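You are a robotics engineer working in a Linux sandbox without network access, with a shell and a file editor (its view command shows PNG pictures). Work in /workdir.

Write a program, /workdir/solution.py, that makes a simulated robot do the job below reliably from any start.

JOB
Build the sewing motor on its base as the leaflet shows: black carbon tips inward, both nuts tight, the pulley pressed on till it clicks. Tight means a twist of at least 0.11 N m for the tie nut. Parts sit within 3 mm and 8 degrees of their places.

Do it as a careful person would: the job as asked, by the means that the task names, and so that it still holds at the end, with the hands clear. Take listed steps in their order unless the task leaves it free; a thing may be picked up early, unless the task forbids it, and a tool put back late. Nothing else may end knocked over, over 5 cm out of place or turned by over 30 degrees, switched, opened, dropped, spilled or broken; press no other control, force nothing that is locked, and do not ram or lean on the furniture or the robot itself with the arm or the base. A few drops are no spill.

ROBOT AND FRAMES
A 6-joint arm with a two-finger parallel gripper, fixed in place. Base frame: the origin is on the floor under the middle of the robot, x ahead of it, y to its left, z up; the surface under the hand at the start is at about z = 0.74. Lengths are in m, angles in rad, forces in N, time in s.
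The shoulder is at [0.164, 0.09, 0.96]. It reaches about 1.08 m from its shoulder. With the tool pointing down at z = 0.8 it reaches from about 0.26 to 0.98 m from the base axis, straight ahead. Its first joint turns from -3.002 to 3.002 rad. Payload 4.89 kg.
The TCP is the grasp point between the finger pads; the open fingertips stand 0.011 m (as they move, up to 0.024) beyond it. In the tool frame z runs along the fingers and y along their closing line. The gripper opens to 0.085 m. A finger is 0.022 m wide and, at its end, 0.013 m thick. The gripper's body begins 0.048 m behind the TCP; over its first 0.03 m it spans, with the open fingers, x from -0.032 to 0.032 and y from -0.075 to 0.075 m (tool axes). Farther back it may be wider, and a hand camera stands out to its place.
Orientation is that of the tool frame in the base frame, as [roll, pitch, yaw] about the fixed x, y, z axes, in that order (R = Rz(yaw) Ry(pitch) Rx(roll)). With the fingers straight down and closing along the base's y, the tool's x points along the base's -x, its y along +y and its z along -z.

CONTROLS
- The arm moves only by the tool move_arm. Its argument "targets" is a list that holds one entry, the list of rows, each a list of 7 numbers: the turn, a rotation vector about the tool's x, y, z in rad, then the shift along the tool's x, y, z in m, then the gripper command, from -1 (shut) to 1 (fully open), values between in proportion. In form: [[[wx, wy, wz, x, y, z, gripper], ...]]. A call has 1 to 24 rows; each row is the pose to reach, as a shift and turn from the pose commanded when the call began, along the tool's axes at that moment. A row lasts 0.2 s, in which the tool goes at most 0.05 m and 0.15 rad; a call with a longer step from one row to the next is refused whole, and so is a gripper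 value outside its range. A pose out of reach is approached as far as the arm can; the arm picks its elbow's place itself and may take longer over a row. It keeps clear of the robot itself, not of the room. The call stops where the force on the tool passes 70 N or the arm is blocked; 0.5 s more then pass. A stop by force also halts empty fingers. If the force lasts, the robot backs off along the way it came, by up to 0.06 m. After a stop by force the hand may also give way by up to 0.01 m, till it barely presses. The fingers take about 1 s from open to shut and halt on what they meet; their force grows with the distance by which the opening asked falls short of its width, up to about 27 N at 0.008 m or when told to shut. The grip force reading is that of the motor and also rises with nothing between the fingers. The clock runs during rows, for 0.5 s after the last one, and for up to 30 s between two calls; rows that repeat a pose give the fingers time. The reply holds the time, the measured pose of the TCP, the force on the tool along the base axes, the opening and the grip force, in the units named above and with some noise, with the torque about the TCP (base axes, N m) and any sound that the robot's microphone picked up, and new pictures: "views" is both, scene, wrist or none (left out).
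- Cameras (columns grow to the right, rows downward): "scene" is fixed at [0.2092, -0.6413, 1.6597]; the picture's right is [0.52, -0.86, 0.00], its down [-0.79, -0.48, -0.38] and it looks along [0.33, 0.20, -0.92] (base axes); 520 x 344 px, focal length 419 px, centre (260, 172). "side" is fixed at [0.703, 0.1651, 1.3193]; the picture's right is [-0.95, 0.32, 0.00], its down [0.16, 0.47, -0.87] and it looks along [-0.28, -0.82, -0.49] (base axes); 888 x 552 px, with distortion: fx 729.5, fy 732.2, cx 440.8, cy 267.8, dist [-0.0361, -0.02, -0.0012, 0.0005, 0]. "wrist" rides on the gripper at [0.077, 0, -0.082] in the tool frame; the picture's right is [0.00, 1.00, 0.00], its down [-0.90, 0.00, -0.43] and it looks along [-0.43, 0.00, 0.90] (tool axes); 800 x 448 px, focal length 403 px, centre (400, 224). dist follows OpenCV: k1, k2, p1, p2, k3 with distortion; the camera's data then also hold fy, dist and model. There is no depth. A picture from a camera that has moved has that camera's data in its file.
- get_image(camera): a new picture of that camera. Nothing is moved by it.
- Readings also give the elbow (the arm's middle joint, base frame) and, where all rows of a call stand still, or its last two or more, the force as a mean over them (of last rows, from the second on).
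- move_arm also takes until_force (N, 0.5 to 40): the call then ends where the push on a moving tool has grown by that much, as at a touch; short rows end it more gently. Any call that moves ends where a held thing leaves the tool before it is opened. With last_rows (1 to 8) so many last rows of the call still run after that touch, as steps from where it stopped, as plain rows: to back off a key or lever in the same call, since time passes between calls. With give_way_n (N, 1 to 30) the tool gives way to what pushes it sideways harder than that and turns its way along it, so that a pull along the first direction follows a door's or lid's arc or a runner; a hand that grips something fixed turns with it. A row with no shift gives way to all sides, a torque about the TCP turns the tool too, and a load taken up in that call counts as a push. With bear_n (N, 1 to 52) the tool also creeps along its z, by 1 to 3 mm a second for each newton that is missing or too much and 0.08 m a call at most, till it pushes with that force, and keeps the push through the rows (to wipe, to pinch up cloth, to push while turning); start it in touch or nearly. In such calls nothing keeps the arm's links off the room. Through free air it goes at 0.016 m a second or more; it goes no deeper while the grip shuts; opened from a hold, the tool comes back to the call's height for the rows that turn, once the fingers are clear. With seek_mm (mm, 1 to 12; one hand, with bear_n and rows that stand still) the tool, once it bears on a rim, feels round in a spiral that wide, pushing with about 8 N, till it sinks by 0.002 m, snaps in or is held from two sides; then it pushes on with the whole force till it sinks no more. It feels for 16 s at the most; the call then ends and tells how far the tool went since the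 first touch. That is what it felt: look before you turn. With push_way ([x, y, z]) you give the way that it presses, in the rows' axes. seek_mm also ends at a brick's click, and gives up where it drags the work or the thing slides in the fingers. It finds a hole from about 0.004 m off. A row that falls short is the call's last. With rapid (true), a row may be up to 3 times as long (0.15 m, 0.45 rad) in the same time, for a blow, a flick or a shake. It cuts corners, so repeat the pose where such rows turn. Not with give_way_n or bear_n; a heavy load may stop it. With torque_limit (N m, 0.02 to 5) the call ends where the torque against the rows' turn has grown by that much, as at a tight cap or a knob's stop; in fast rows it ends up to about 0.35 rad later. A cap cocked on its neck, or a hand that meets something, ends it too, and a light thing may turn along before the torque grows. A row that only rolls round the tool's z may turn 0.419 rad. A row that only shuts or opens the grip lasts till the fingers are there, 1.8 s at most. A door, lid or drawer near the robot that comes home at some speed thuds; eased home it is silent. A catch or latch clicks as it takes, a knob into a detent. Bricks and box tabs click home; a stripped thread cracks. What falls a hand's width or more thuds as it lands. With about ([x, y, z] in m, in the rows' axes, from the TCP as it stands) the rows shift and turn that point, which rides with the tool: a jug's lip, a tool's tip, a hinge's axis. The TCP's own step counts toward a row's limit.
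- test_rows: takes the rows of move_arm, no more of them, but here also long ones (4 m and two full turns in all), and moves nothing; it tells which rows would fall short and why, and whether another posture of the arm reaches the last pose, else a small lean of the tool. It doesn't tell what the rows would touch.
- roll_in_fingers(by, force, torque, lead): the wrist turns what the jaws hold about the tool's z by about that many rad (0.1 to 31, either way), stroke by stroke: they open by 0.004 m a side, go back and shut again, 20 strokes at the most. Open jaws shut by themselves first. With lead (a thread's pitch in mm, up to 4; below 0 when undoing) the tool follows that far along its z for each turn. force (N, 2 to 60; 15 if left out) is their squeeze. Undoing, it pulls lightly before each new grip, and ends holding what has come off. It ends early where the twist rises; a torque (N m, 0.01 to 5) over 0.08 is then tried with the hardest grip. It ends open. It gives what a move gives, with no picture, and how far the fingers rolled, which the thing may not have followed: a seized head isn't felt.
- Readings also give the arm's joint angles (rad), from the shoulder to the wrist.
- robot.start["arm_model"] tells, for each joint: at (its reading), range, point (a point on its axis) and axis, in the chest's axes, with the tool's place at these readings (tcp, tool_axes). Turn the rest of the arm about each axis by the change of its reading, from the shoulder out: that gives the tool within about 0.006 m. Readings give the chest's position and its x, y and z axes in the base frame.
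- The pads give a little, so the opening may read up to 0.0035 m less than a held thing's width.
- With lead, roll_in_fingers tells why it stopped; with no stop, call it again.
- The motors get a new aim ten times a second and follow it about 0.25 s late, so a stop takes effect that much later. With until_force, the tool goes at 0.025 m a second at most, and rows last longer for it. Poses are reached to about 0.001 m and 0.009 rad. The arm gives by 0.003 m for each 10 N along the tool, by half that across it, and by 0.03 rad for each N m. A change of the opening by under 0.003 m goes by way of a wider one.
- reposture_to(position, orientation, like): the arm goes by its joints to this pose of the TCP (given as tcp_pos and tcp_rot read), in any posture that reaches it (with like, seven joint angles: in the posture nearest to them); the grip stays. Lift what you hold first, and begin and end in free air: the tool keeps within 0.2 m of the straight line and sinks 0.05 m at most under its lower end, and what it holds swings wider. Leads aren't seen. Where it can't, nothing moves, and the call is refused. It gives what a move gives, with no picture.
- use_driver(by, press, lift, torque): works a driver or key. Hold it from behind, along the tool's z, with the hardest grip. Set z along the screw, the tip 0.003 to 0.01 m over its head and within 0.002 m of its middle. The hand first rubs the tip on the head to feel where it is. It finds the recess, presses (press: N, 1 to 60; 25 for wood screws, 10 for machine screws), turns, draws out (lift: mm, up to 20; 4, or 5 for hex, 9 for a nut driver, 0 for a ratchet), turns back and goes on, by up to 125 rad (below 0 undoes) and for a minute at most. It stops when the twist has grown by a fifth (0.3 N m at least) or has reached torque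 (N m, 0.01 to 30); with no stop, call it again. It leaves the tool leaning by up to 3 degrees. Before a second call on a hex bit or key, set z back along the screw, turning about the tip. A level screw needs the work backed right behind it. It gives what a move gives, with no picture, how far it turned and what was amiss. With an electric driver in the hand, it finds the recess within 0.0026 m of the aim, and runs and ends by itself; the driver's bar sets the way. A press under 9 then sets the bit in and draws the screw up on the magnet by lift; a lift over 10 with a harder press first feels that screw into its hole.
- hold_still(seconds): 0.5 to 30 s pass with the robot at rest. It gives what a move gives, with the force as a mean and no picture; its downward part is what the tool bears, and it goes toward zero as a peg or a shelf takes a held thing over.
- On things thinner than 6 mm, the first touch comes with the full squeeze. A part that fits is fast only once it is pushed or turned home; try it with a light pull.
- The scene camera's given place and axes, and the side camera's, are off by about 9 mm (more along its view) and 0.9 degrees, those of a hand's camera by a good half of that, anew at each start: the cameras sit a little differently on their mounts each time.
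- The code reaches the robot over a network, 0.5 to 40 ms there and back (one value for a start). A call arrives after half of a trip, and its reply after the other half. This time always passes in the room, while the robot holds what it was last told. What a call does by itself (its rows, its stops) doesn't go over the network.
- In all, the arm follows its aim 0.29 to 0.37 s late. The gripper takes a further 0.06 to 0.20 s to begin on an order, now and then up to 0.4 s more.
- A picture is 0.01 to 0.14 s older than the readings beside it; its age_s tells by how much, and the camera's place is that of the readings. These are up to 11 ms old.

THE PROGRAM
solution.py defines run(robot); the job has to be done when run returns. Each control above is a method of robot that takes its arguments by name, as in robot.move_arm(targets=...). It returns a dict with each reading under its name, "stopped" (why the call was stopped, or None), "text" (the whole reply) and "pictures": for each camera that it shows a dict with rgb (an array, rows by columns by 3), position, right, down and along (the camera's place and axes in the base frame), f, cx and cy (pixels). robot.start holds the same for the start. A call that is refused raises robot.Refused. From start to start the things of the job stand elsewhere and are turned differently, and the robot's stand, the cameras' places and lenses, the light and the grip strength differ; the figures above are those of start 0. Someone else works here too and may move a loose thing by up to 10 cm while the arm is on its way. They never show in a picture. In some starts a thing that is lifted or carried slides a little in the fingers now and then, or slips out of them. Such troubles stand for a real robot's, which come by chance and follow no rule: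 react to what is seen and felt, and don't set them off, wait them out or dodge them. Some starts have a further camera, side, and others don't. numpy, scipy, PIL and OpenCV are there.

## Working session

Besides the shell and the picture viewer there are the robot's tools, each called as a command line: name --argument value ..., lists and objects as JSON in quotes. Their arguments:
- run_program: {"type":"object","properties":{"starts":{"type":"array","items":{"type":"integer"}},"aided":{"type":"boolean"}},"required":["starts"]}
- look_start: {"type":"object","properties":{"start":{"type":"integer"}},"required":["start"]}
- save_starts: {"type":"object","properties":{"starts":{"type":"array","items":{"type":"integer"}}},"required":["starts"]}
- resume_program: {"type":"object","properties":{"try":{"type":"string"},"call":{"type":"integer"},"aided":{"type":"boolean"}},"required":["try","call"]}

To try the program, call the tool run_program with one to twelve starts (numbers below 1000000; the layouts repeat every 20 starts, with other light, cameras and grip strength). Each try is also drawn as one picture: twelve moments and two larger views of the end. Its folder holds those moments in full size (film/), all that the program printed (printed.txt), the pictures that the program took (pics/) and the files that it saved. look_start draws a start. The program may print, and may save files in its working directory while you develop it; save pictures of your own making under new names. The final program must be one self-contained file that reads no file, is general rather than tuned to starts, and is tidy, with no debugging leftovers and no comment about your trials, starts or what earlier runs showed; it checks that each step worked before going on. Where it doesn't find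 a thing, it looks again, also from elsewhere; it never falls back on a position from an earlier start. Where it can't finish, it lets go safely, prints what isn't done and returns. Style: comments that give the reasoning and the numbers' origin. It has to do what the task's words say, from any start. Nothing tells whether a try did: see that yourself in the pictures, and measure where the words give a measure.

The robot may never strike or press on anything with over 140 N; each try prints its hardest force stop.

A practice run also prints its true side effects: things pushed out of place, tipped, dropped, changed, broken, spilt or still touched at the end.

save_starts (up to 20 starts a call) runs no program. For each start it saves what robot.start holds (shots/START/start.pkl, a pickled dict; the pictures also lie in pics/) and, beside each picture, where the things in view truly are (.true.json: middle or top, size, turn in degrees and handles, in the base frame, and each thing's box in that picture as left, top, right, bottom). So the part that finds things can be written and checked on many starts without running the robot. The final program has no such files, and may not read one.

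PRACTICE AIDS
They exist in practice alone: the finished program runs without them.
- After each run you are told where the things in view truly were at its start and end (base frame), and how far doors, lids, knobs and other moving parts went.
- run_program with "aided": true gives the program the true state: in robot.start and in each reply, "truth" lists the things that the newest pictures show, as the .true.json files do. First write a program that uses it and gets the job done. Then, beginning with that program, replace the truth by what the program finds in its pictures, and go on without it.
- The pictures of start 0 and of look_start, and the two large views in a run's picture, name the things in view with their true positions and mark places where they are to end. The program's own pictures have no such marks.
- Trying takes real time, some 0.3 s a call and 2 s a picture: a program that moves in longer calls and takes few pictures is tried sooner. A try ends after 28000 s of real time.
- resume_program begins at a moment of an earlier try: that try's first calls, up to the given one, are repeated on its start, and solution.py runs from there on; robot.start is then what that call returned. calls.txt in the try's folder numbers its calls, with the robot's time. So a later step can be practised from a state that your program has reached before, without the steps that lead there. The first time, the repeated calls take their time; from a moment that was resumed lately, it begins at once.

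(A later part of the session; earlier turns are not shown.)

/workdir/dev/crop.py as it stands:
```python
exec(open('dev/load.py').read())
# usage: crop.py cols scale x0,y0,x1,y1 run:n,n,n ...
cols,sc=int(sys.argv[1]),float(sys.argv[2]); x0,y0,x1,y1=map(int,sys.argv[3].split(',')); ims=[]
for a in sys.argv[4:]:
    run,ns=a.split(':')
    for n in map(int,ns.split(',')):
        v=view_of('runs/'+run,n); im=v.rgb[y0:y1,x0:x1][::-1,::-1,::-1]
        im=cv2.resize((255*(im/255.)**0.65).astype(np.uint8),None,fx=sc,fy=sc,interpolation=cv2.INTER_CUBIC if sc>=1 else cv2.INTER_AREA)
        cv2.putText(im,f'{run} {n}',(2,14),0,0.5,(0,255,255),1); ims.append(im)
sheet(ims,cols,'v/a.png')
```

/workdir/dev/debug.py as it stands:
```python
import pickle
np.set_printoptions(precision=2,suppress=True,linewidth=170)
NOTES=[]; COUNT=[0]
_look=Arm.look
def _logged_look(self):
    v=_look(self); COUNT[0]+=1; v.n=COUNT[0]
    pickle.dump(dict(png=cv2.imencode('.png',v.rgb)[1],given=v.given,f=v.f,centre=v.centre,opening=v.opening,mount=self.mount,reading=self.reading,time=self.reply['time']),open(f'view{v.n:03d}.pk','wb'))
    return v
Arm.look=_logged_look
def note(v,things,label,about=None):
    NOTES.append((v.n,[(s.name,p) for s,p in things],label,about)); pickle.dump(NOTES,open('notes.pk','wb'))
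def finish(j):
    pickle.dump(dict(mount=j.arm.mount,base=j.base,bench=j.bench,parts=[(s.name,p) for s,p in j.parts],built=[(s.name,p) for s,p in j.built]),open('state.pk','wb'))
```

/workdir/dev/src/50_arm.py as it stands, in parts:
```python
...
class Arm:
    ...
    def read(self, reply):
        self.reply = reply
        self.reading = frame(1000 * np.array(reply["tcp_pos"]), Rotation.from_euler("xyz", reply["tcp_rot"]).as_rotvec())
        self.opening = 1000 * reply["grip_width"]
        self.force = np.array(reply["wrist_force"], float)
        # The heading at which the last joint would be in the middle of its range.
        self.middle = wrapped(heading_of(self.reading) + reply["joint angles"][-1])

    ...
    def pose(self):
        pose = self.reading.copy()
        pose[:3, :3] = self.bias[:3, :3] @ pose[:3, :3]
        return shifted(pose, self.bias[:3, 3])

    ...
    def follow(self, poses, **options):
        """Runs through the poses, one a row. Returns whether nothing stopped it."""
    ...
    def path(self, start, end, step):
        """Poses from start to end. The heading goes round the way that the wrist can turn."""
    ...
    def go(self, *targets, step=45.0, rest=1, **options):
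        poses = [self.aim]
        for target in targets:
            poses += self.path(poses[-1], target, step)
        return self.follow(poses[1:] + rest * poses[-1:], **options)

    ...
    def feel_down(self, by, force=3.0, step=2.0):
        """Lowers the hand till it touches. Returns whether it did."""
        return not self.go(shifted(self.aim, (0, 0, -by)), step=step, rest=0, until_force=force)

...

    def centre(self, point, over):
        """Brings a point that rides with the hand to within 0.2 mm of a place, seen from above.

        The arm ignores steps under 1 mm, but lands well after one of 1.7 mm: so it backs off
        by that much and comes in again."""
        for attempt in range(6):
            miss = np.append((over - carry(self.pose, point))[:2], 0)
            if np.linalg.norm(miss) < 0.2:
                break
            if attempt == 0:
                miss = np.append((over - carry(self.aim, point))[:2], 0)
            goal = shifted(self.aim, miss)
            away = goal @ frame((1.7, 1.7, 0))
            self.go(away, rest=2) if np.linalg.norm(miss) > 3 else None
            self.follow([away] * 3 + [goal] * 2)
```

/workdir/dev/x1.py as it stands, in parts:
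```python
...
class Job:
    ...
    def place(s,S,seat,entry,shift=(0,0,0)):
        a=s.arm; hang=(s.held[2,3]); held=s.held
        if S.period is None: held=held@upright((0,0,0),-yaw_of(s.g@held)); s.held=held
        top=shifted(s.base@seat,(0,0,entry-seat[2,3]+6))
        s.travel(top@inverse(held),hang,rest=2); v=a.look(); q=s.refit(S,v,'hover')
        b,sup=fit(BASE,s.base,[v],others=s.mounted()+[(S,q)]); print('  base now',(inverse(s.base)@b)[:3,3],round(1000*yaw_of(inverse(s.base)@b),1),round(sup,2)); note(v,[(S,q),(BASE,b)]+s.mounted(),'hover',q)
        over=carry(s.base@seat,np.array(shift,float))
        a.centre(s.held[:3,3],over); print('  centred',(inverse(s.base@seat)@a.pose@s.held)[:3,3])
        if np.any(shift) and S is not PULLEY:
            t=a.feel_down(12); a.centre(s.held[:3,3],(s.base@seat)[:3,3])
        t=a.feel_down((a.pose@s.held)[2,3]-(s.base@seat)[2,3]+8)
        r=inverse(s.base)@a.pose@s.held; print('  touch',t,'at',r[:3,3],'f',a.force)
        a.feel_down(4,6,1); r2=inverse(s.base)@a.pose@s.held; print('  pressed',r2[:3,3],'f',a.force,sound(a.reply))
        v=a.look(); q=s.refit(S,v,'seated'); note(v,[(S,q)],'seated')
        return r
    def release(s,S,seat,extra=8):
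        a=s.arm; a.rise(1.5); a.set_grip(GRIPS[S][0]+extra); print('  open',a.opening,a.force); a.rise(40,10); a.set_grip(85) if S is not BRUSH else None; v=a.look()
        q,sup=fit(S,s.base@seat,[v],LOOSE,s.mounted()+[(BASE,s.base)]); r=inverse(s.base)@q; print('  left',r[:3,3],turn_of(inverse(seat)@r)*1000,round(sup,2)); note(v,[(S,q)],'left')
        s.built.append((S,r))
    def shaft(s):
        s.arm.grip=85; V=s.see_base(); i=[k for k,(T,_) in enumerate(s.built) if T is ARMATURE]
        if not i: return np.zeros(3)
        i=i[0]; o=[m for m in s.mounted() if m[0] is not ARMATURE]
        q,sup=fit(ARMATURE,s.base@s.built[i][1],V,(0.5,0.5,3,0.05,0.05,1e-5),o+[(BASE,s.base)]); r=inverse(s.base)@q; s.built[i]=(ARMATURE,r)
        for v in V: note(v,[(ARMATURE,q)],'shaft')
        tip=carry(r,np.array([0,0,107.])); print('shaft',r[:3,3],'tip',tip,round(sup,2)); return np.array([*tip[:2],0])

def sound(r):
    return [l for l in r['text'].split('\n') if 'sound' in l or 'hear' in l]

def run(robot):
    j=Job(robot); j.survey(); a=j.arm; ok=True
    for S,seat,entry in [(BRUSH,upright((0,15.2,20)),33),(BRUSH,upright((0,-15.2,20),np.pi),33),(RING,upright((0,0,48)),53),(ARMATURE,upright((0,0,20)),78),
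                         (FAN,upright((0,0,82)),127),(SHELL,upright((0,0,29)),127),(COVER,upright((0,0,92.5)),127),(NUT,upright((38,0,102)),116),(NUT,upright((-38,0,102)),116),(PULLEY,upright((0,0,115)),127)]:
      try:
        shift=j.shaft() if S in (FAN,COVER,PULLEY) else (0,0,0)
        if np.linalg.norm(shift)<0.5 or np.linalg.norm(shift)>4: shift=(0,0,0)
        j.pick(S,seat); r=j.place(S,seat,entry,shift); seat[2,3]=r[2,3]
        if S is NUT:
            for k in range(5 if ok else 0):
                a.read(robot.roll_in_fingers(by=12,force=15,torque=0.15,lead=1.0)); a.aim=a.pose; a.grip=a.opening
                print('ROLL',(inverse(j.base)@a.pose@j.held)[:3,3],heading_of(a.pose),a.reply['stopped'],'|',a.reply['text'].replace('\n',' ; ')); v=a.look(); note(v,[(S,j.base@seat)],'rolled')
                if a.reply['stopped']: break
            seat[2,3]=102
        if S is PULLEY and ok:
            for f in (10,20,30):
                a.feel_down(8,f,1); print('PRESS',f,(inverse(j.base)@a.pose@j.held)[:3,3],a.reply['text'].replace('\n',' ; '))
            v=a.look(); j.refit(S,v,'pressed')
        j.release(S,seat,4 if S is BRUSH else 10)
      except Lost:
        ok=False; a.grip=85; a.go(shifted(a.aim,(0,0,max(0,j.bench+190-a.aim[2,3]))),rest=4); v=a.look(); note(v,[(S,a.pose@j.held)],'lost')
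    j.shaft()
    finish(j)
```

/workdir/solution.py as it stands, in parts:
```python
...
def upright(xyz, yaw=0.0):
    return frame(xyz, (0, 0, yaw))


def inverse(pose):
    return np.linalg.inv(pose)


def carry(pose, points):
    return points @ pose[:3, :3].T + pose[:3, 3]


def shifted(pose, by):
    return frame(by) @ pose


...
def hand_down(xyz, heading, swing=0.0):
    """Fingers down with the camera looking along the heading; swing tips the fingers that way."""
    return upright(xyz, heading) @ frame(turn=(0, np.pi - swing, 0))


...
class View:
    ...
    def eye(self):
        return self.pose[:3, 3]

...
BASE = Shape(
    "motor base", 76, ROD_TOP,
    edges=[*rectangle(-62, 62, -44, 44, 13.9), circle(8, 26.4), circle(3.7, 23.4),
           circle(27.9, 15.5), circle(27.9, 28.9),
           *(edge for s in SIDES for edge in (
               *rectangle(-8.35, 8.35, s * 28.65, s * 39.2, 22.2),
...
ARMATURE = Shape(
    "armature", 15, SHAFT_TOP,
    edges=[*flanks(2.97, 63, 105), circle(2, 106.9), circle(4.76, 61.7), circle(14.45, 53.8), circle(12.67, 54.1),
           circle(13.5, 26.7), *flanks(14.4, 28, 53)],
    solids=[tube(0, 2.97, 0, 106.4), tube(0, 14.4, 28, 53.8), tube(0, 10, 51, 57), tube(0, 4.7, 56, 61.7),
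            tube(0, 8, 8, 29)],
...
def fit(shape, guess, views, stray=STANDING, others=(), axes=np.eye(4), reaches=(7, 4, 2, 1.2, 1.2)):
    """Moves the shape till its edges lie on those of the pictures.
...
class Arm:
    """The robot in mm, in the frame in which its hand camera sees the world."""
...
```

```bash
cd /workdir && cat dev/e3.py | head -40; head -c 2500 runs/004_start0/printed.txt; echo ......; cat dev/e4.py | head -40; head -c 4500 runs/005_start0/printed.txt
```

```text
def run(robot):
    np.set_printoptions(precision=2,suppress=True,linewidth=160)
    a = Arm(robot)
    h = -np.pi/4
    a.go([0.5,-0.45,1.0], Rdown(h))
    r=robot.get_image(camera='wrist'); print(r.keys(), r['text'])
    rng=np.random.default_rng(0)
    def err(p,R):
        return p-np.array(a.last['tcp_pos']), Rot.from_matrix(R@Rot.from_euler('xyz',a.last['tcp_rot']).as_matrix().T).as_rotvec()
    for k in range(4):
        p=np.array([0.5,-0.45,0.92])+rng.uniform(-.05,.05,3)*[1,1,.2]; R=Rdown(h+rng.uniform(-1.5,1.5))
        a.go(p,R); e=err(p,R); print('arrive',e[0]*1000,e[1]*1000)
        a.go(hold=1); e=err(p,R); print(' wait',e[0]*1000,e[1]*1000)
        for i in range(4):
            a.go(a.p+e[0],Rot.from_rotvec(e[1]).as_matrix()@a.R); e=err(p,R); print('  corr',e[0]*1000,e[1]*1000, (a.p-p)*1000)
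        for i in range(4):
            p=p-[0,0,0.005]; a.go(a.p-[0,0,0.005]); e=err(p,R); print('  down',e[0]*1000,e[1]*1000, a.last['wrist_force'],a.last['moment'])
    for g in [1,0.3,-0.5,-0.9]:
        a.go([0.70,-0.30,0.9],Rdown(h),g=g,hold=5)
        a.go([0.70,-0.30,0.775],hold=2)
        print('before',a.last['wrist_force'])
        a.go([0.70,-0.30,0.745],step=0.002,until_force=3)
        print(g,a.last['grip_width'],a.last['tcp_pos'],a.last['wrist_force'],a.last['time'])
        if g==1: print(a.last['text'])
        a.last=robot.hold_still(seconds=0.6); print('   still',a.last['tcp_pos'],a.last['wrist_force'])
        a.go(hold=2); print('   zero move',a.last['tcp_pos'],a.last['wrist_force'])
        for i in range(3):
            a.go(a.p-[0,0,0.001],hold=2); print('   deeper',a.last['tcp_pos'],a.last['wrist_force'])
        a.go(a.p+[0,0,0.03]); print('   up',a.last['tcp_pos'],a.p)
dict_keys(['stopped', 'text', 'taken', 'pictures']) taken
arrive [-0.3   1.08  0.12] [-0.59  2.49  1.78]
 wait [-0.2   0.88  0.32] [0.65 4.06 1.78]
  corr [ 0.3  -0.22  0.32] [ 4.3  -2.62  1.78] [-0.2   0.88  0.32]
  corr [-0.8  -0.42 -0.78] [-3.79 -1.6  -5.23] [0.09 0.66 0.64]
  corr [-0.    0.08  0.22] [-2.56 -0.01  3.78] [-0.71  0.24 -0.14]
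  corr [-0.   -0.02  0.22] [-2.56 -0.01  3.78] [-0.72  0.31  0.08]
  down [0.3  0.18 0.22] [-3.79 -1.6  -5.23] [-0.1, 0.4, 1.0] [-0.03, 0.0, -0.01]
  down [0.1  0.08 0.42] [-2.56 -0.03 -5.22] [0.0, 0.1, -0.2] [0.0, 0.03, -0.02]
  down [0.1  0.28 0.02] [-0.98 -1.26 -5.22] [-0.6, 0.4, 0.0] [0.02, -0.01, -0.02]
  down [-0.   -0.02  0.12] [-3.79 -1.6  -5.23] [-0.4, -0.9, 1.0] [0.02, 0.0, -0.01]
arrive [-0.27  0.28  0.43] [ 4.76  1.55 -2.31]
 wait [-0.37  0.28  0.53] [ 4.76  1.55 -1.31]
  corr [ 0.13 -0.42 -0.17] [-1.97 -3.83 -1.31] [-0.37  0.28  0.53]
  corr [-0.37  0.48 -0.27] [-3.96 -3.64 -1.31] [-0.25 -0.15  0.37]
  corr [ 0.23 -0.42 -0.37] [-0.72  9.11 -1.32] [-0.62  0.33  0.1 ]
  corr [-0.17  0.38  0.63] [3.78 1.63 7.69] [-0.39 -0.1  -0.27]
  down [0.03 0.38 0.73] [3.78 1.63 7.69] [-0.1, -0.5, -0.2] [-0.02, -0.02, 0.02]
  down [-0.17  0.08  0.63] [3.78 1.63 7.69] [0.0, 0.2, 0.1] [0.04, -0.01, 0.02]
  down [-0.07  0.18  0.13] [5.77 1.43 7.69] [-0.4, -0.5, -0.6] [0.01, -0.01, -0.02]
  down [-0.17  0.28  0.03] [5.77 1.43 7.69] [-0.2, -0.6, 0.0] [0.01, 0.01, -0.01]
arrive [-0.34 -0.29 -0.08] [ 2.56 -0.09  2.41]
 wait [-0.44 -0.29 -0.08] [ 2.56 -0.09  0.41]
  corr [ 0.36  0.11 -0.18] [ 2.56 -0.09  0.41] [-0.44 -0.29 -0.08]
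  corr [ 0.36  0.11 -0.18] [ 2.56 -0.09  0.41] [-0.08 -0.19 -0.27]
  corr [-0.54 -0.19  0.92] [-5.8  -3.72  0.4 ] [ 0.29 -0.08 -0.45]
  corr [ 0.46  0.11 -0.18] [-2.99  7.28  0.42] [-0.25 -0.27  0.47]
  down [ 0.16  0.31 -0.18] [-2.99  7.28  0.42] [-0.3, 0.7, -0.2] [0.01, -0.01, 0.0]
  down [0.56 0.41 0.02] [-2.99  7.28  0.42] [-0.1, 1.0, 0.5] [0.04, -0.03, -0.02]
  down [0.26 0.51 0.02] [-2.99  7.28  0.42] [0.5, 0.0, -0.4] [-0.03, 0.03, -0.01]
  down [ 0.46  0.51 -0.28] [-2.99  7.28  0.42] [0.0, -0.2, 0.2] [0.03, -0.02, 0.0]
arrive [ 0.14 -0.84 -0.01] [-4.6  -2.78  2.15]
 wait [-0.26 -0.04 -0.41] [-2.26 -1.19  4.16]
  corr [-0.26 -0.14 -0.41] [ 5.58  2.61 -3.85] [-0.26 -0.04 -0.41]
  corr [-0.26 -0.14  0.49] [-2.26 -1.2  -4.84] [-0.52 -0.18 -0.81]
  corr [0.74 0.46 0.59] [-2.26 -1.19  4.16] [-0.78 -0.32 -0.32]
  corr [-0.16 -0.34 -0.21] [-2.26 -1.19  4.16] [-0.04  0.13  0.27]
  down [-0.36 -0.04 -0.31......
def run(robot):
    np.set_printoptions(precision=2,suppress=True,linewidth=160)
    a = Arm(robot)
    h = -np.pi/4
    a.go([0.6,-0.42,0.95], Rdown(h),hold=3)
    log=[]
    def pose(): return np.array(a.last['tcp_pos']), Rot.from_euler('xyz',a.last['tcp_rot']).as_matrix()
    def step(tag,row,n=1):
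        p0,R0=pose()
        row=np.array(row,float)/1000
        a.go(a.p+a.R@row[3:],a.R@Rot.from_rotvec(row[:3]).as_matrix(),hold=n)
        p,R=pose()
        log.append((tag,row*1000,R0.T@(p-p0)*1000,Rot.from_matrix(R0.T@R).as_rotvec()*1000,R.T@(p-a.p)*1000,Rot.from_matrix(a.R.T@R).as_rotvec()*1000))
    for i in range(15): step('a',[0,0,0,0,0.2,0])
    for i in range(10): step('b',[0,0,0,0,-0.2,0])
    for i,s in enumerate([1.2,1.4,1.6,1.8,2,2.3,2.6,3,3.5,4,4.5,5,6,7,8,10,13,17]):
        step('c',[0,0,0,0,s,0]); step('c',[0,0,0,0,-s,0])
    for i in range(12): step('d',[0,0,2,0,0,0])
    for i in range(12): step('e',[2,0,0,0,0,0])
    for i,s in enumerate([11,13,15,18,21,25,30,40,55]):
        step('f',[0,0,s,0,0,0]); step('f',[0,0,-s,0,0,0])
    open('log.txt','w').write('\n'.join(' '.join(str(x) for x in (l[0],l[1].sum().round(2),*l[2:])) for l in log))
```

```bash
cd /workdir && sed -E 's/ +/ /g' runs/005_start0/log.txt | head -64
```

```text
a 0.2 [-0. 0. -0.1] [ 0. -1. -0.] [ 0.14 -0.76 -0.3 ] [-3.6 -3. -1.81]
a 0.2 [0. 0. 0.] [0. 0. 0.] [ 0.14 -0.96 -0.3 ] [-3.6 -3. -1.81]
a 0.2 [-0.21 1.06 0.1 ] [-0. 1. 0.] [-0.07 -0.1 -0.2 ] [-3.59 -2. -1.81]
a 0.2 [0. 0. 0.] [ 0. -1. -0.] [-0.07 -0.3 -0.2 ] [-3.6 -3. -1.81]
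a 0.2 [0. 0. 0.] [0. 0. 0.] [-0.07 -0.5 -0.2 ] [-3.6 -3. -1.81]
a 0.2 [-0.28 1.13 0. ] [0. 0. 0.] [-0.35 0.43 -0.2 ] [-3.6 -3. -1.81]
a 0.2 [ 0. -0.14 -0. ] [0. 0. 0.] [-0.35 0.08 -0.2 ] [-3.6 -3. -1.81]
a 0.2 [0. 0. 0.] [0. 0. 0.] [-0.35 -0.11 -0.2 ] [-3.6 -3. -1.81]
a 0.2 [0. 0. 0.] [0. 0. 0.] [-0.35 -0.31 -0.2 ] [-3.6 -3. -1.81]
a 0.2 [0. 0. 0.] [0. 0. 0.] [-0.35 -0.51 -0.2 ] [-3.6 -3. -1.81]
a 0.2 [-0.14 0.99 0.1 ] [0. 0. 0.] [-0.5 0.27 -0.1 ] [-3.6 -3. -1.81]
a 0.2 [0. 0. 0.] [0. 0. 0.] [-0.5 0.07 -0.1 ] [-3.6 -3. -1.81]
a 0.2 [0. 0. 0.] [0. 0. 0.] [-0.5 -0.13 -0.1 ] [-3.6 -3. -1.81]
a 0.2 [0. 0. 0.] [0. 0. 0.] [-0.49 -0.33 -0.1 ] [-3.6 -3. -1.81]
a 0.2 [0. 0. 0.] [0. 0. 0.] [-0.49 -0.53 -0.1 ] [-3.6 -3. -1.81]
b -0.2 [0. 0. 0.] [0. 0. 0.] [-0.49 -0.33 -0.1 ] [-3.6 -3. -1.81]
b -0.2 [0. 0. 0.] [0. 0. 0.] [-0.5 -0.13 -0.1 ] [-3.6 -3. -1.81]
b -0.2 [0. 0. 0.] [0. 0. 0.] [-0.5 0.07 -0.1 ] [-3.6 -3. -1.81]
b -0.2 [0. 0. 0.] [0. 0. 0.] [-0.5 0.27 -0.1 ] [-3.6 -3. -1.81]
b -0.2 [0. 0. 0.] [0. 0. 0.] [-0.5 0.47 -0.1 ] [-3.6 -3. -1.81]
b -0.2 [ 0.14 -1.13 -0. ] [0. 0. 0.] [-0.35 -0.46 -0.1 ] [-3.6 -3. -1.81]
b -0.2 [0.07 0.07 0. ] [0. 0. 0.] [-0.28 -0.19 -0.1 ] [-3.6 -3. -1.81]
b -0.2 [0. 0. 0.] [0. 0. 0.] [-0.28 0.01 -0.1 ] [-3.6 -3. -1.81]
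b -0.2 [0. 0. 0.] [0. 0. 0.] [-0.28 0.21 -0.1 ] [-3.6 -3. -1.81]
b -0.2 [0. 0. 0.] [0. 0. 0.] [-0.28 0.41 -0.1 ] [-3.6 -3. -1.81]
c 1.2 [0. 0. 0.] [0. 0. 0.] [-0.28 -0.79 -0.1 ] [-3.6 -3. -1.81]
c -1.2 [0. 0. 0.] [0. 0. 0.] [-0.28 0.41 -0.1 ] [-3.6 -3. -1.81]
c 1.4 [-0.14 1.27 -0.09] [-0. 1. 0.] [-0.43 0.29 -0.2 ] [-3.59 -2. -1.81]
c -1.4 [ 0.29 -1.7 0.29] [ 0. -1. -0.] [-0.14 -0.01 0.1 ] [-3.6 -3. -1.81]
c 1.6 [-0.29 1.56 -0.19] [-0. 1. 0.] [-0.42 -0.05 -0.1 ] [-3.59 -2. -1.81]
c -1.6 [ 0.36 -1.63 0.19] [ 0. -1. -0.] [-0.07 -0.08 0.1 ] [-3.6 -3. -1.81]
c 1.8 [-0.57 1.98 -0.09] [-0. 1. 0.] [-0.64 0.1 0. ] [-3.59 -2. -1.81]
c -1.8 [ 0.57 -1.84 -0.01] [ 0. -1. -0.] [-0.07 0.06 0. ] [-3.6 -3. -1.81]
c 2.0 [-0.5 2.05 0.01] [-0. 1. 0.] [-0.57 0.11 0. ] [-3.59 -2. -1.81]
c -2.0 [ 0.64 -2.33 -0.01] [ 0. -1. -0.] [ 0.07 -0.22 -0. ] [-3.6 -3. -1.81]
c 2.3 [-0.57 2.12 0.21] [-0. 1. 0.] [-0.49 -0.4 0.2 ] [-3.59 -2. -1.81]
c -2.3 [ 0.43 -1.98 -0.21] [ 0. -1. -0.] [-0.07 -0.08 -0. ] [-3.6 -3. -1.81]
c 2.6 [-0.64 2.76 -0.09] [-0. 1. 0.] [-0.71 0.08 -0.1 ] [-3.59 -2. -1.81]
c -2.6 [ 0.5 -2.19 0.39] [ 0. -1. -0.] [-0.21 0.48 0.3 ] [-3.6 -3. -1.81]
c 3.0 [-0.43 2.12 -0.39] [0. 0. 0.] [-0.64 -0.39 -0.1 ] [-3.6 -3. -1.81]
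c -3.0 [ 0.57 -2.68 -0.41] [0. 0. 0.] [-0.07 -0.08 -0.5 ] [-3.6 -3. -1.81]
c 3.5 [ 0.28 3.96 -0.19] [0. 0. 0.] [ 0.21 0.38 -0.7 ] [-3.6 -3. -1.81]
c -3.5 [-0.2 -4.17 0.09] [0. 0. 0.] [-0. -0.29 -0.6 ] [-3.6 -3. -1.81]
c 4.0 [-0.22 4.31 0.12] [0. 0. 0.] [-0.21 0.02 -0.5 ] [-3.6 -3. -1.81]
c -4.0 [ 0.15 -4.53 0.98] [0. 0. 0.] [-0.07 -0.51 0.5 ] [-3.6 -3. -1.81]
c 4.5 [-0.15 4.53 -0.88] [0. 0. 0.] [-0.21 -0.48 -0.4 ] [-3.6 -3. -1.81]
c -4.5 [ 0.29 -4.24 0.68] [0. 0. 0.] [ 0.07 -0.22 0.3 ] [-3.6 -3. -1.81]
c 5.0 [-0.29 5.09 0.22] [-0. 1. 0.] [-0.21 -0.13 0.5 ] [-3.59 -2. -1.81]
c -5.0 [ 0.15 -5.23 -0.82] [ 0. -1. -0.] [-0.07 -0.36 -0.3 ] [-3.6 -3. -1.81]
c 6.0 [-0.58 6.22 -0.18] [0. 0. 0.] [-0.64 -0.14 -0.5 ] [-3.6 -3. -1.81]
c -6.0 [ 0.44 -5.94 0.08] [0. 0. 0.] [-0.21 -0.08 -0.4 ] [-3.6 -3. -1.81]
c 7.0 [0.41 7.35 0.13] [0. 0. 0.] [ 0.21 0.27 -0.3 ] [-3.6 -3. -1.81]
c -7.0 [-0.48 -7.71 -0.13] [0. 0. 0.] [-0.28 -0.43 -0.4 ] [-3.6 -3. -1.81]
c 8.0 [0.83 8.34 0.23] [0. 0. 0.] [ 0.57 -0.09 -0.2 ] [-3.6 -3. -1.81]
c -8.0 [-0.34 -7.71 -0.13] [0. 0. 0.] [ 0.21 0.2 -0.3 ] [-3.6 -3. -1.81]
c 10.0 [-0.02 9.9 -0.16] [0. 0. 0.] [ 0.21 0.1 -0.5 ] [-3.6 -3. -1.81]
c -10.0 [ -0.05 -10.39 -0.04] [0. 0. 0.] [ 0.14 -0.29 -0.5 ] [-3.6 -3. -1.81]
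c 13.0 [-0.24 13.22 0.15] [0. 0. 0.] [-0.07 -0.07 -0.4 ] [-3.6 -3. -1.81]
c -13.0 [ 0.16 -12.45 0.15] [0. 0. 0.] [ 0.07 0.49 -0.2 ] [-3.6 -3. -1.81]
c 17.0 [-0.88 16.83 0.36] [ 2. -0. -0.] [-0.78 0.31 0.1 ] [-1.6 -3. -1.81]
c -17.0 [ 0.38 -16.76 0.17] [-2. 1. 0.] [-0.42 0.55 0.3 ] [-3.59 -2. -1.81]
d 2.0 [ 0.07 0.21 -0.1 ] [ 0. -1. -0.] [-0.35 0.77 0.2 ] [-3.6 -2.99 -3.81]
d 2.0 [ 0.36 -1.06 -0.1 ] [0. 0. 0.] [ 0. -0.29 0.1 ] [-3.6 -2.99 -5.81]
d 2.0 [0. 0. 0.] [ 0.03 -1.03 9. ] [-0. -0.29 0.1 ] [-3.59 -4. 1.19]
```

View /workdir/runs/008_start4/film.png

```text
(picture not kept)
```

```bash
cd /workdir && python3 dev/crop.py 4 1.6 280,60,520,330 008_start4:34,35,36,37,57,58,59,60,64,68,83,84
```

```text
(no output)
```

View /workdir/v/a.png

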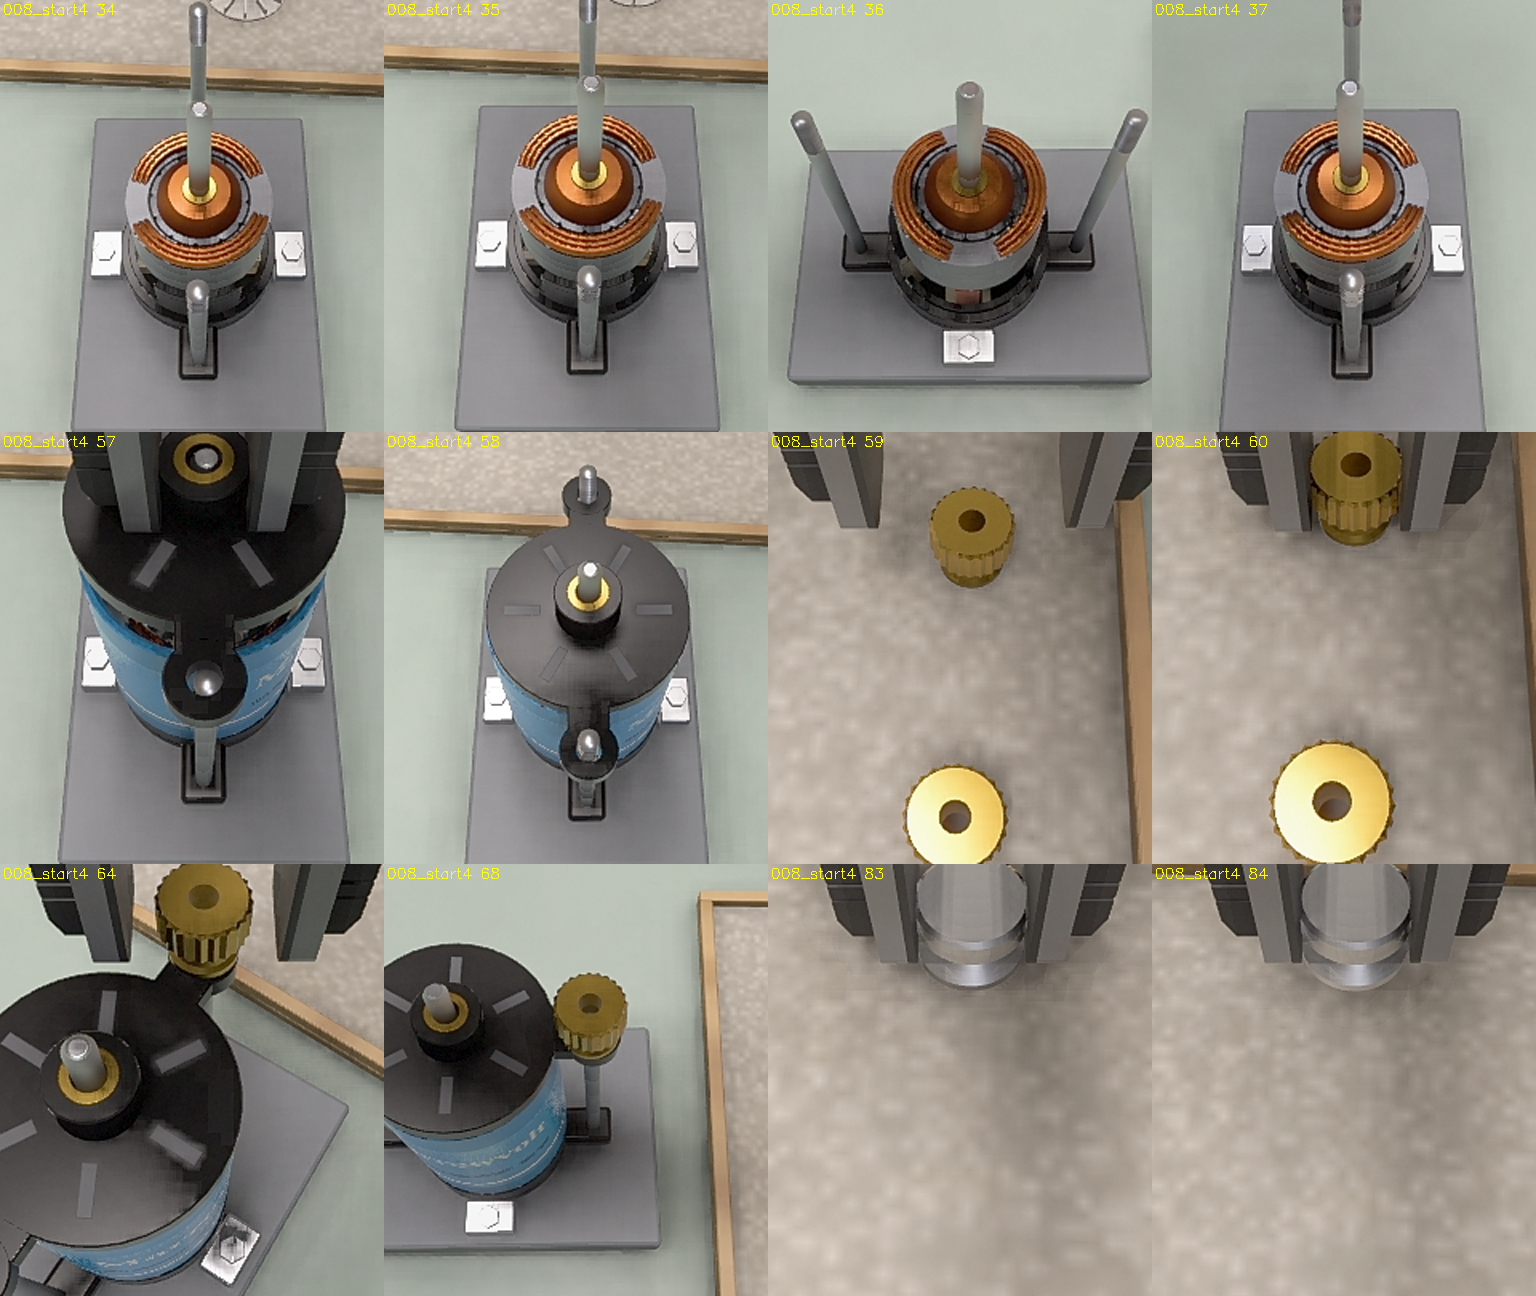

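```bash
cd /workdir && python3 - <<'E'
s=open('dev/src/50_arm.py').read()
i=s.index("    def centre(")
s=s[:i]+'''    def centre(self, point, over, within=0.25):
        """Brings a point that rides with the hand over a place.

        The arm lands within about 0.5 mm and ignores smaller steps: so it steps aside and comes
        in again, each time from another side, till it happens to land close."""
        for attempt in range(10):
            miss = np.append((over - carry(self.pose, point))[:2], 0)
            if np.linalg.norm(miss) < within + 0.02 * attempt:
                break
            goal = shifted(self.aim, np.append((over - carry(self.pose, point) + self.pose[:3, 3] - self.aim[:3, 3])[:2], 0))
            if np.linalg.norm(miss) < 1.2:
                self.go(shifted(goal, 1.7 * np.array([np.cos(2.4 * attempt), np.sin(2.4 * attempt), 0])), rest=0)
            self.go(goal, rest=0)

    def seek(self, force, reach):
        """Bears down and feels round for the hole."""
        self.follow([self.aim] * 4, bear_n=force, seek_mm=reach)
        self.aim = self.pose


'''
open('dev/src/50_arm.py','w').write(s)
s=open('dev/x1.py').read()
s=s.replace("a.feel_down(4,6,1); r2=inverse(s.base)@a.pose@s.held; print('  pressed',r2[:3,3],'f',a.force,sound(a.reply))",
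"""for k in range(3):
            if r[2,3]<seat[2,3]+1.0: break
            t0=a.reply['time']; a.seek(10,2); r=inverse(s.base)@a.pose@s.held; print('  SEEK',r[:3,3],'f',a.force,round(a.reply['time']-t0),a.reply['text'].split('chest axes')[1].split(']]')[1].replace('\\\\n',';'))
            t=a.feel_down(r[2,3]-seat[2,3]+5); r=inverse(s.base)@a.pose@s.held; print('  touch',t,'at',r[:3,3],'f',a.force)""".replace('\\\\n','\\n'))
s=s.replace("entry-seat[2,3]+6","entry-seat[2,3]+4").replace("20)),33)","20.3)),29)").replace("(0,-15.2,20),np.pi),33)","(0,-15.2,20.3),np.pi),29)").replace("upright((0,0,48)),53","upright((0,0,48.4)),53").replace("(0,0,82)),127","(0,0,82.5)),127").replace("(0,0,29)),127","(0,0,29.4)),127").replace("(38,0,102)","(38,0,108.4)").replace("(-38,0,102)","(-38,0,108.4)").replace("(0,0,115)","(0,0,116)").replace("(0,0,92.5)","(0,0,93)")
s=s.replace("a.reply['text'].replace('\\n',' ; ')","a.force,a.reply['text'].split('chest axes')[1].split(']]')[1].replace('\\n',';')")
s=s.replace("for f in (10,20,30):","for f in (10,20,25):").replace("a.feel_down(8,f,1)","a.feel_down(5,f,1)")
s=s.replace("(0.5,0.5,3,0.05,0.05,1e-5),o+[(BASE,s.base)]","(0.3,0.3,1,0.02,0.02,1e-5),o+[(BASE,s.base)]").replace("fit(ARMATURE,s.base@s.built[i][1],V","fit(ARMATURE,s.base@upright((0,0,21)),V")
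s=s.replace("s.built.append((S,r))","s.built.append((S,seat.copy()))")
open('dev/x1.py','w').write(s)
s=open('dev/debug.py').read()
s+='''
import builtins
_LOG=open('log.txt','w')
def print(*a,**k):
    k.setdefault('file',_LOG); builtins.print(*a,**k); _LOG.flush()
'''
open('dev/debug.py','w').write(s)
E
cat dev/src/[1-5]*.py dev/debug.py dev/x1.py > solution.py; cd /tmp && python3 -c "import sys; sys.path.insert(0,'/workdir'); import solution"
```

```text
(no output)
```

run_program --starts '[2,4]'

```text
start 2: the program ran to its end; ended at 859 s after 475 calls; force stops 0; side effects: none; picture: runs/010_start2/film.png
truly, at the start (base frame, m): motor base middle [0.586, -0.401, 0.798], turned -133.0 degrees; carbon brush middle [0.445, -0.46, 0.758], turned -135.0 degrees; carbon brush middle [0.412, -0.494, 0.758], turned -135.0 degrees; field ring middle [0.546, -0.581, 0.761], turned 45.0 degrees; armature middle [0.482, -0.645, 0.799], turned 45.0 degrees; motor fan middle [0.486, -0.522, 0.752], turned 45.0 degrees; motor shell middle [0.422, -0.705, 0.78], turned -135.0 degrees; end cover middle [0.422, -0.592, 0.756], turned 45.0 degrees; tie nut middle [0.357, -0.548, 0.754], turned 45.0 degrees; tie nut middle [0.315, -0.59, 0.754], turned 45.0 degrees; belt pulley middle [0.356, -0.653, 0.754], turned 45.0 degrees; motor parts tray middle [0.435, -0.59, 0.754], turned -135.0 degrees
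truly, at the end (base frame, m): motor base middle [0.587, -0.401, 0.798], turned -133.0 degrees; carbon brush middle [0.576, -0.391, 0.773], turned 47.0 degrees; carbon brush middle [0.598, -0.41, 0.773], turned -133.0 degrees; field ring middle [0.587, -0.4, 0.804], turned -138.0 degrees; armature middle [0.586, -0.401, 0.815], turned 48.0 degrees; motor fan middle [0.586, -0.401, 0.83], turned 48.0 degrees; motor shell middle [0.586, -0.401, 0.804], turned -136.0 degrees; end cover middle [0.586, -0.401, 0.847], turned -133.0 degrees; tie nut middle [0.612, -0.373, 0.858], turned 123.0 degrees; tie nut middle [0.561, -0.428, 0.852], turned -115.0 degrees; belt pulley middle [0.585, -0.402, 0.866], turned 46.0 degrees; motor parts tray middle [0.435, -0.59, 0.754], turned -135.0 degrees; leaflet middle [0.719, -0.681, 0.873], turned -132.0 degrees; yellow t-shirt middle [0.994, -0.359, 0.777]

start 4: the program ran to its end; ended at 928 s after 487 calls; force stops 0; side effects: none; picture: runs/010_start4/film.png
truly, at the start (base frame, m): motor base middle [0.589, -0.428, 0.798], turned -132.0 degrees; carbon brush middle [0.438, -0.453, 0.758], turned -135.0 degrees; carbon brush middle [0.404, -0.487, 0.758], turned -135.0 degrees; field ring middle [0.538, -0.575, 0.761], turned 45.0 degrees; armature middle [0.474, -0.639, 0.799], turned 45.0 degrees; motor fan middle [0.479, -0.516, 0.752], turned 45.0 degrees; motor shell middle [0.414, -0.699, 0.78], turned -135.0 degrees; end cover middle [0.414, -0.585, 0.756], turned 45.0 degrees; tie nut middle [0.349, -0.541, 0.754], turned 45.0 degrees; tie nut middle [0.307, -0.584, 0.754], turned 45.0 degrees; belt pulley middle [0.348, -0.646, 0.754], turned 45.0 degrees
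truly, at the end (base frame, m): motor base middle [0.589, -0.428, 0.798], turned -132.0 degrees; carbon brush middle [0.577, -0.417, 0.773], turned 49.0 degrees; carbon brush middle [0.6, -0.438, 0.773], turned -132.0 degrees; field ring middle [0.589, -0.428, 0.804], turned -119.0 degrees; armature middle [0.589, -0.428, 0.814], turned 44.0 degrees; motor fan middle [0.589, -0.429, 0.829], turned 45.0 degrees; motor shell middle [0.588, -0.428, 0.804], turned -134.0 degrees; end cover middle [0.588, -0.429, 0.845], turned -133.0 degrees; tie nut middle [0.563, -0.456, 0.852], turned -95.0 degrees; tie nut middle [0.614, -0.4, 0.855], turned -179.0 degrees; belt pulley middle [0.588, -0.428, 0.864], turned 45.0 degrees; motor parts tray middle [0.427, -0.584, 0.754], turned -135.0 degrees; leaflet middle [0.711, -0.718, 0.873], turned -134.0 degrees; yellow t-shirt middle [0.994, -0.359, 0.777]
```

```bash
cd /workdir && for s in 2 4; do echo "=== $s"; grep -E "opts|centred|touch (True|False) at|LOST|SEEK|left|ROLL|PRESS|shaft" runs/010_start$s/log.txt | sed -E 's/ +/ /g; s/ opts.*//' | cut -c1-260; done
```

```text
=== 2
carbon brush
 centred [-2.13 0.06 12.29]
 touch True at [-0.89 14.51 28.09] f [-1.1 -0.5 -0.7]
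 SEEK [-0.31 14.46 20.2 ] f [-0.7 -1. 0.7] 3 ;stopped in row 4: it sank and bears again, or is held from two sides; the commanded pose is now the measured one
 touch True at [-0.31 14.46 20.2 ] f [ 0.3 1.2 -0.2]
 left [-1.36 13.79 22.65] [-25.83 -19.06 -13.72] 0.66
carbon brush
 centred [ 0.55 -2.12 11.87]
 touch True at [ -0.48 -14.92 28.37] f [ 0.2 1. -0.8]
 SEEK [ 0.08 -14.65 20.17] f [-0.6 -0.5 0.5] 3 ;stopped in row 4: it sank and bears again, or is held from two sides; the commanded pose is now the measured one
 touch True at [ 0.08 -14.65 20.17] f [0.2 1. 0.1]
 left [ -1.81 -15.2 23.89] [20.13 5.74 0.34] 0.67
field ring
 centred [0.15 0.15 8.57]
 touch True at [-0.49 0.1 48.87] f [ 0.4 -0.5 0.4]
 left [-1.47 0.61 46.92] [ 34.58 15.81 -65.9 ] 0.5
armature
 centred [ 0.12 1.51 60.59]
 touch True at [ 0.57 0.29 20.29] f [-0.3 0.7 0.3]
 left [ 0.78 -0.01 22.3 ] [ 0.61 -24.33 -0.08] 0.76
shaft [-0.04 0.21 20.96] tip [ 0.17 0.32 127.96] 0.61
motor fan
 centred [ 0.33 -1.25 49.9 ]
 touch True at [ 0.11 0.46 82.8 ] f [-0.1 0.5 0.5]
 left [ 1.27 0.52 84.63] [-0.88 3.81 -0.28] 0.71
motor shell
 centred [ -2.13 0.66 101.57]
 touch True at [-0.61 -0.11 29.27] f [-0.5 -0.6 0.4]
 left [-0.96 -0.3 30.04] [-1.21 2.96 0.06] 0.79
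shaft [ 0.02 -0.01 20.85] tip [ 0.2 0.27 127.85] 0.57
end cover
 centred [-1.23 0.36 37.57]
 touch True at [ 0.11 0.38 110.07] f [ 0.2 -0.6 0. ]
 SEEK [ 1.1 -0.97 93.68] f [ 2. -0.3 2.3] 7 ;stopped in row 4: it sank and bears again, or is held from two sides; the commanded pose is now the measured one
 touch True at [ 1.1 -0.97 93.58] f [-0.4 0.4 0.3]
 left [ 0.47 -0.8 93.5 ] [-0.3 1.39 3.31] 0.79
tie nut
 centred [ 0.19 1.67 11.68]
 touch True at [ 38.7 0.09 113.88] f [ 0.3 2.3 -1.3]
 SEEK [ 38.36 -0.02 108.28] f [ 2.2 -2.4 -2.7] 7 ;stopped in row 4: it sank and bears again, or is held from two sides; the commanded pose is now the measured one
 touch True at [ 38.37 0.12 108.18] f [ 3.6 -2.5 -1.8]
ROLL [ 37.56 -0.22 107.59] -1.7389735430262325 None | [-0.5 0.1 0. ] ;fingers rolled: 12.008;strokes: 5
ROLL [ 38.52 0.19 106.56] -1.1772109100867119 None | [-0.3 -0.1 -0.3] ;fingers rolled: 12.008;strokes: 6
ROLL [ 38.18 -0.01 105.44] -0.6078287496137249 None | [ 0.7 -0.1 -0.3] ;fingers rolled: 12.008;strokes: 6
ROLL [ 38.14 0.43 105.54] -0.7169559205286657 the twist at the wrist rose to the torque asked for | [-0.6 1.4 0.2] ;fingers rolled: 3.857;strokes: 4;stopped: the twist at the wrist rose to the torque asked for
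 left [ 38.09 -0.04 102.72] [-18.69 -0.47 -0.04] 0.7
tie nut
 centred [ 0.03 -0.09 12.06]
 touch True at [-37.47 0.18 109.66] f [ 0.3 -0.2 0. ]
 SEEK [-37.94 -0.66 108.97] f [-0.7 0.3 1.2] 6 ;stopped in row 4: it sank and bears again, or is held from two sides; the commanded pose is now the measured one
 touch True at [-38.02 -0.73 109.17] f [ 0.4 -0.6 -0.8]
ROLL [-38.1 -1.08 112.79] -1.7583675578539935 None | [-0.1 0.6 -0.8] ;fingers rolled: 12.008;strokes: 5
ROLL [-38.39 -1.32 116.44] -1.187040937879417 None | [ 0.3 -0.1 0.2] ;fingers rolled: 12.008;strokes: 6
ROLL [-38.64 -1.55 119.21] -1.1879238887015282 the grip shut on nothing | [ 0.5 -0.1 2.6] ;fingers rolled: 0.0;strokes: 0;stopped: the grip shut on nothing
 left [-37.86 0.84 97.95] [-13.12 50.55 0.09] 0.36
shaft [ 0.03 0.01 20.88] tip [ 1.51 0.15 127.87] 0.55
belt pulley
 centred [ 1.68 0.41 14.58]
 touch True at [ 1.81 0.2 124.98] f [-1.2 1.1 -0.2]
 SEEK [ 2.27 -0.65 116.49] f [1.7 0.6 0.4] 6 ;stopped in row 4: it sank and bears again, or is held from two sides; the commanded pose is now the measured one
 touch True at [ 2.17 -0.62 116.49] f [ 1.3 -0.2 -0.2]
PRESS 10 [ 2.42 -0.48 116.72] [0.5 0.2 0.3] ;stopped in row 6: the force on the tool changed by as much as was asked; the commanded pose now lies on the row's line, as far along as the tool got
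PRESS 20 [ 2.28 -0.51 116.42] [ 1.1 1.5 10.2] 
PRESS 25 [ 2.35 -0.23 115.72] [-1.8 4.4 21.3] 
 left [ 0.49 -0.45 120.16] [-27.75 -52.93 -1.04] 0.51
shaft [ 0. 0. 21.] tip [ 0. 0. 128.] 0.0
=== 4
carbon brush
 centred [ 0.24 0.37 12.82]
 touch True at [ 0.51 15.27 20.72] f [ 0.7 -0.7 0.6]
 left [-1.83 15.42 23.94] [ 6.53 -10.58 25.52] 0.71
carbon brush
 centred [-1.78 -1.33 13.11]
 touch True at [ 0.53 -13.38 26.81] f [0.7 0.1 0.5]
 SEEK [ 0.61 -15.73 20.91] f [ 1.6 -0.2 1.3] 5 ;stopped in row 4: it sank and bears again, or is held from two sides; the commanded pose is now the measured one
 touch True at [ 0.61 -15.73 21.01] f [ 0. -0.5 -0.2]
 left [ -1.92 -13.38 23.35] [-93.71 -17.7 33.08] 0.57
field ring
 centred [-1.16 -0.34 7.93]
 touch True at [-0.47 -0.66 52.53] f [-0.5 0.1 -1.1]
 SEEK [ 0.56 -0.78 48.63] f [ 0.8 0.1 -2. ] 12 ;stopped in row 4: it sank and bears again, or is held from two sides; the commanded pose is now the measured one
 touch True at [ 0.76 -0.22 48.63] f [-0.3 0. 0.2]
 left [ 0.57 -0.16 48.68] [ -2. -6.84 -42.18] 0.6
armature
 centred [ 1.38 -0.47 61.39]
 touch True at [ 0.09 -0.72 20.39] f [-0.2 0.2 -0.1]
 left [ 1.56 0.14 23.68] [ -1.85 -37.82 -0.08] 0.77
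shaft [ 0.25 0.03 20.6 ] tip [ 0.33 0.32 127.6 ] 0.72
motor fan
 centred [-1.35 0.34 47.21]
 touch True at [ 0.78 0.38 82.31] f [ 0.3 -0.1 1.3]
 left [ 1.06 0.13 84.15] [ 2.37 1.78 -0.23] 0.74
motor shell
 centred [ -0.11 -0.3 102.58]
 touch True at [ 0.42 0.45 29.58] f [-0.1 -0.6 -0.2]
 left [ 0.06 0.68 29.91] [-0.73 -1.54 -0.14] 0.82
shaft [ 0.03 0.01 20.61] tip [ 0.34 0.22 127.61] 0.35
end cover
 centred [-0.23 1.26 38.4 ]
 touch True at [-0.04 0.75 96.8 ] f [0.4 0.2 0.8]
 SEEK [ 0.13 -0.21 95.91] f [ 0.2 -4.4 6.6] 17 
 touch True at [-0.12 -0.33 95.91] f [ 1.6 -3.7 1.3]
 SEEK [ 0.56 1.06 95.81] f [-1.1 1.5 1.6] 6 ;stopped in row 4: it sank and bears again, or is held from two sides; the commanded pose is now the measured one
 touch True at [ 0.34 1.07 95.81] f [-0.2 -0.3 0.9]
 SEEK [ 0.18 -0.36 96.11] f [ 3.8 -1.5 1.4] 6 ;stopped in row 4: it sank and bears again, or is held from two sides; the commanded pose is now the measured one
 touch True at [ 0.34 -0.23 96. ] f [ 0.6 -0.4 -1. ]
 left [ 0.35 -0.7 94.24] [ 3.1 2.58 -0.49] 0.8
tie nut
 centred [-0.02 -1.31 9.57]
 touch True at [ 38.44 -0.42 113.97] f [ 0.3 -0.8 -0.3]
 SEEK [ 38.5 0.14 107.97] f [4.3 1.5 6.1] 18 
 touch True at [ 38.5 0.14 107.97] f [ 2.3 -0.5 1.4]
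ROLL [ 37.76 -0.26 106.76] -1.7404475011010512 None | [-0.1 -0.3 -0.2] ;fingers rolled: 12.008;strokes: 5
ROLL [ 37.79 -0.45 104.68] -1.1761338738992984 None | [-0.3 -1.4 0. ] ;fingers rolled: 12.008;strokes: 6
ROLL [ 37.86 0.71 103.81] -0.6081911462160796 None | [-0.8 0.3 -1.2] ;fingers rolled: 12.008;strokes: 6
ROLL [ 37.97 0.11 103.18] -1.420612811404356 the twist at the wrist rose to the torque asked for | [-0.6 -0.2 0.4] ;fingers rolled: 3.351;strokes: 4;stopped: the twist at the wrist rose to the torque asked for
 left [ 39.02 -0.66 101.85] [-95.24 -27.59 -0.55] 0.66
tie nut
 centred [ 0.13 0.15 12.39]
 touch True at [-37.56 0.06 108.09] f [1. 0.4 0.2]
ROLL [-38.57 -0. 107.94] -1.743210454042575 None | [ 0.1 0.5 -0.3] ;fingers rolled: 12.008;strokes: 5
ROLL [-38.42 0.37 106.74] -2.3389234092369504 the twist at the wrist rose to the torque asked for | [-0.3 -0.7 -0.2] ;fingers rolled: 9.966;strokes: 6;stopped: the twist at the wrist rose to the torque asked for
 left [-36.79 0.33 101.32] [18.81 95.02 0.03] 0.64
shaft [ 0.02 0.01 20.86] tip [ 0.62 0.33 127.86] 0.59
belt pulley
 centred [ 0.38 0.25 14.99]
 touch True at [ 0.65 -0.05 115.59] f [-0.4 -0.5 -0.7]
PRESS 10 [ 0.93 0.33 115.57] [-0.5 0.5 8.1] 
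PRESS 20 [ 0.95 0.76 115.47] [-2.9 1.5 18.7] 
PRESS 25 [ 1.27 1.26 113.87] [-2.4 1.6 24. ] 
 left [ 1.43 0.35 115.19] [ 4.15 -34.64 -0.13] 0.75
shaft [ 0. -0. 21.] tip [ 0. -0. 128.] 0.0
```

```bash
cd /workdir && cat > dev/x2.py <<'E'
def run(robot):
    a=Arm(robot); rng=np.random.default_rng(0); L=[]
    def rec(tag): L.append((tag,a.aim.copy(),a.pose.copy(),a.reply['joint angles'],a.reply['time']))
    T=hand_down((590,-410,900),0.8); a.go(T,rest=3); rec('arrive')
    for k in range(60):
        a.follow([shifted(T,[*rng.uniform(-1.5,1.5,2),0])]); rec('one')
        a.follow([a.aim]); rec('hold')
    for ax in range(3):
        a.go(T,rest=2); rec('arrive')
        for k in range(30):
            a.follow([shifted(a.aim,np.eye(3)[ax]*0.25)]); rec('ramp%d'%ax)
    pickle.dump(L,open('L.pk','wb'))
E
cat dev/src/[1-5]*.py dev/debug.py dev/x2.py > solution.py
```

```text
(no output)
```

run_program --starts '[2]'

```text
start 2: the program ran to its end; ended at 176 s after 214 calls; force stops 0; side effects: none; picture: runs/011_start2/film.png
truly, at the start (base frame, m): motor base middle [0.586, -0.401, 0.798], turned -133.0 degrees; carbon brush middle [0.445, -0.46, 0.758], turned -135.0 degrees; carbon brush middle [0.412, -0.494, 0.758], turned -135.0 degrees; field ring middle [0.546, -0.581, 0.761], turned 45.0 degrees; armature middle [0.482, -0.645, 0.799], turned 45.0 degrees; motor fan middle [0.486, -0.522, 0.752], turned 45.0 degrees; motor shell middle [0.422, -0.705, 0.78], turned -135.0 degrees; end cover middle [0.422, -0.592, 0.756], turned 45.0 degrees; tie nut middle [0.357, -0.548, 0.754], turned 45.0 degrees; tie nut middle [0.315, -0.59, 0.754], turned 45.0 degrees; belt pulley middle [0.356, -0.653, 0.754], turned 45.0 degrees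; motor parts tray middle [0.435, -0.59, 0.754], turned -135.0 degrees
truly, at the end (base frame, m): motor base middle [0.586, -0.401, 0.798], turned -133.0 degrees; carbon brush middle [0.445, -0.46, 0.758], turned -135.0 degrees; carbon brush middle [0.412, -0.494, 0.758], turned -135.0 degrees; field ring middle [0.546, -0.581, 0.761], turned 45.0 degrees; armature middle [0.482, -0.645, 0.799], turned 45.0 degrees; motor fan middle [0.486, -0.522, 0.752], turned 45.0 degrees; motor shell middle [0.422, -0.705, 0.78], turned -135.0 degrees; end cover middle [0.422, -0.592, 0.756], turned 45.0 degrees; tie nut middle [0.357, -0.548, 0.754], turned 45.0 degrees; tie nut middle [0.315, -0.59, 0.754], turned 45.0 degrees; belt pulley middle [0.356, -0.653, 0.754], turned 45.0 degrees; motor parts tray middle [0.435, -0.59, 0.754], turned -135.0 degrees; leaflet middle [0.719, -0.681, 0.873], turned -132.0 degrees; yellow t-shirt middle [0.994, -0.359, 0.777]
```

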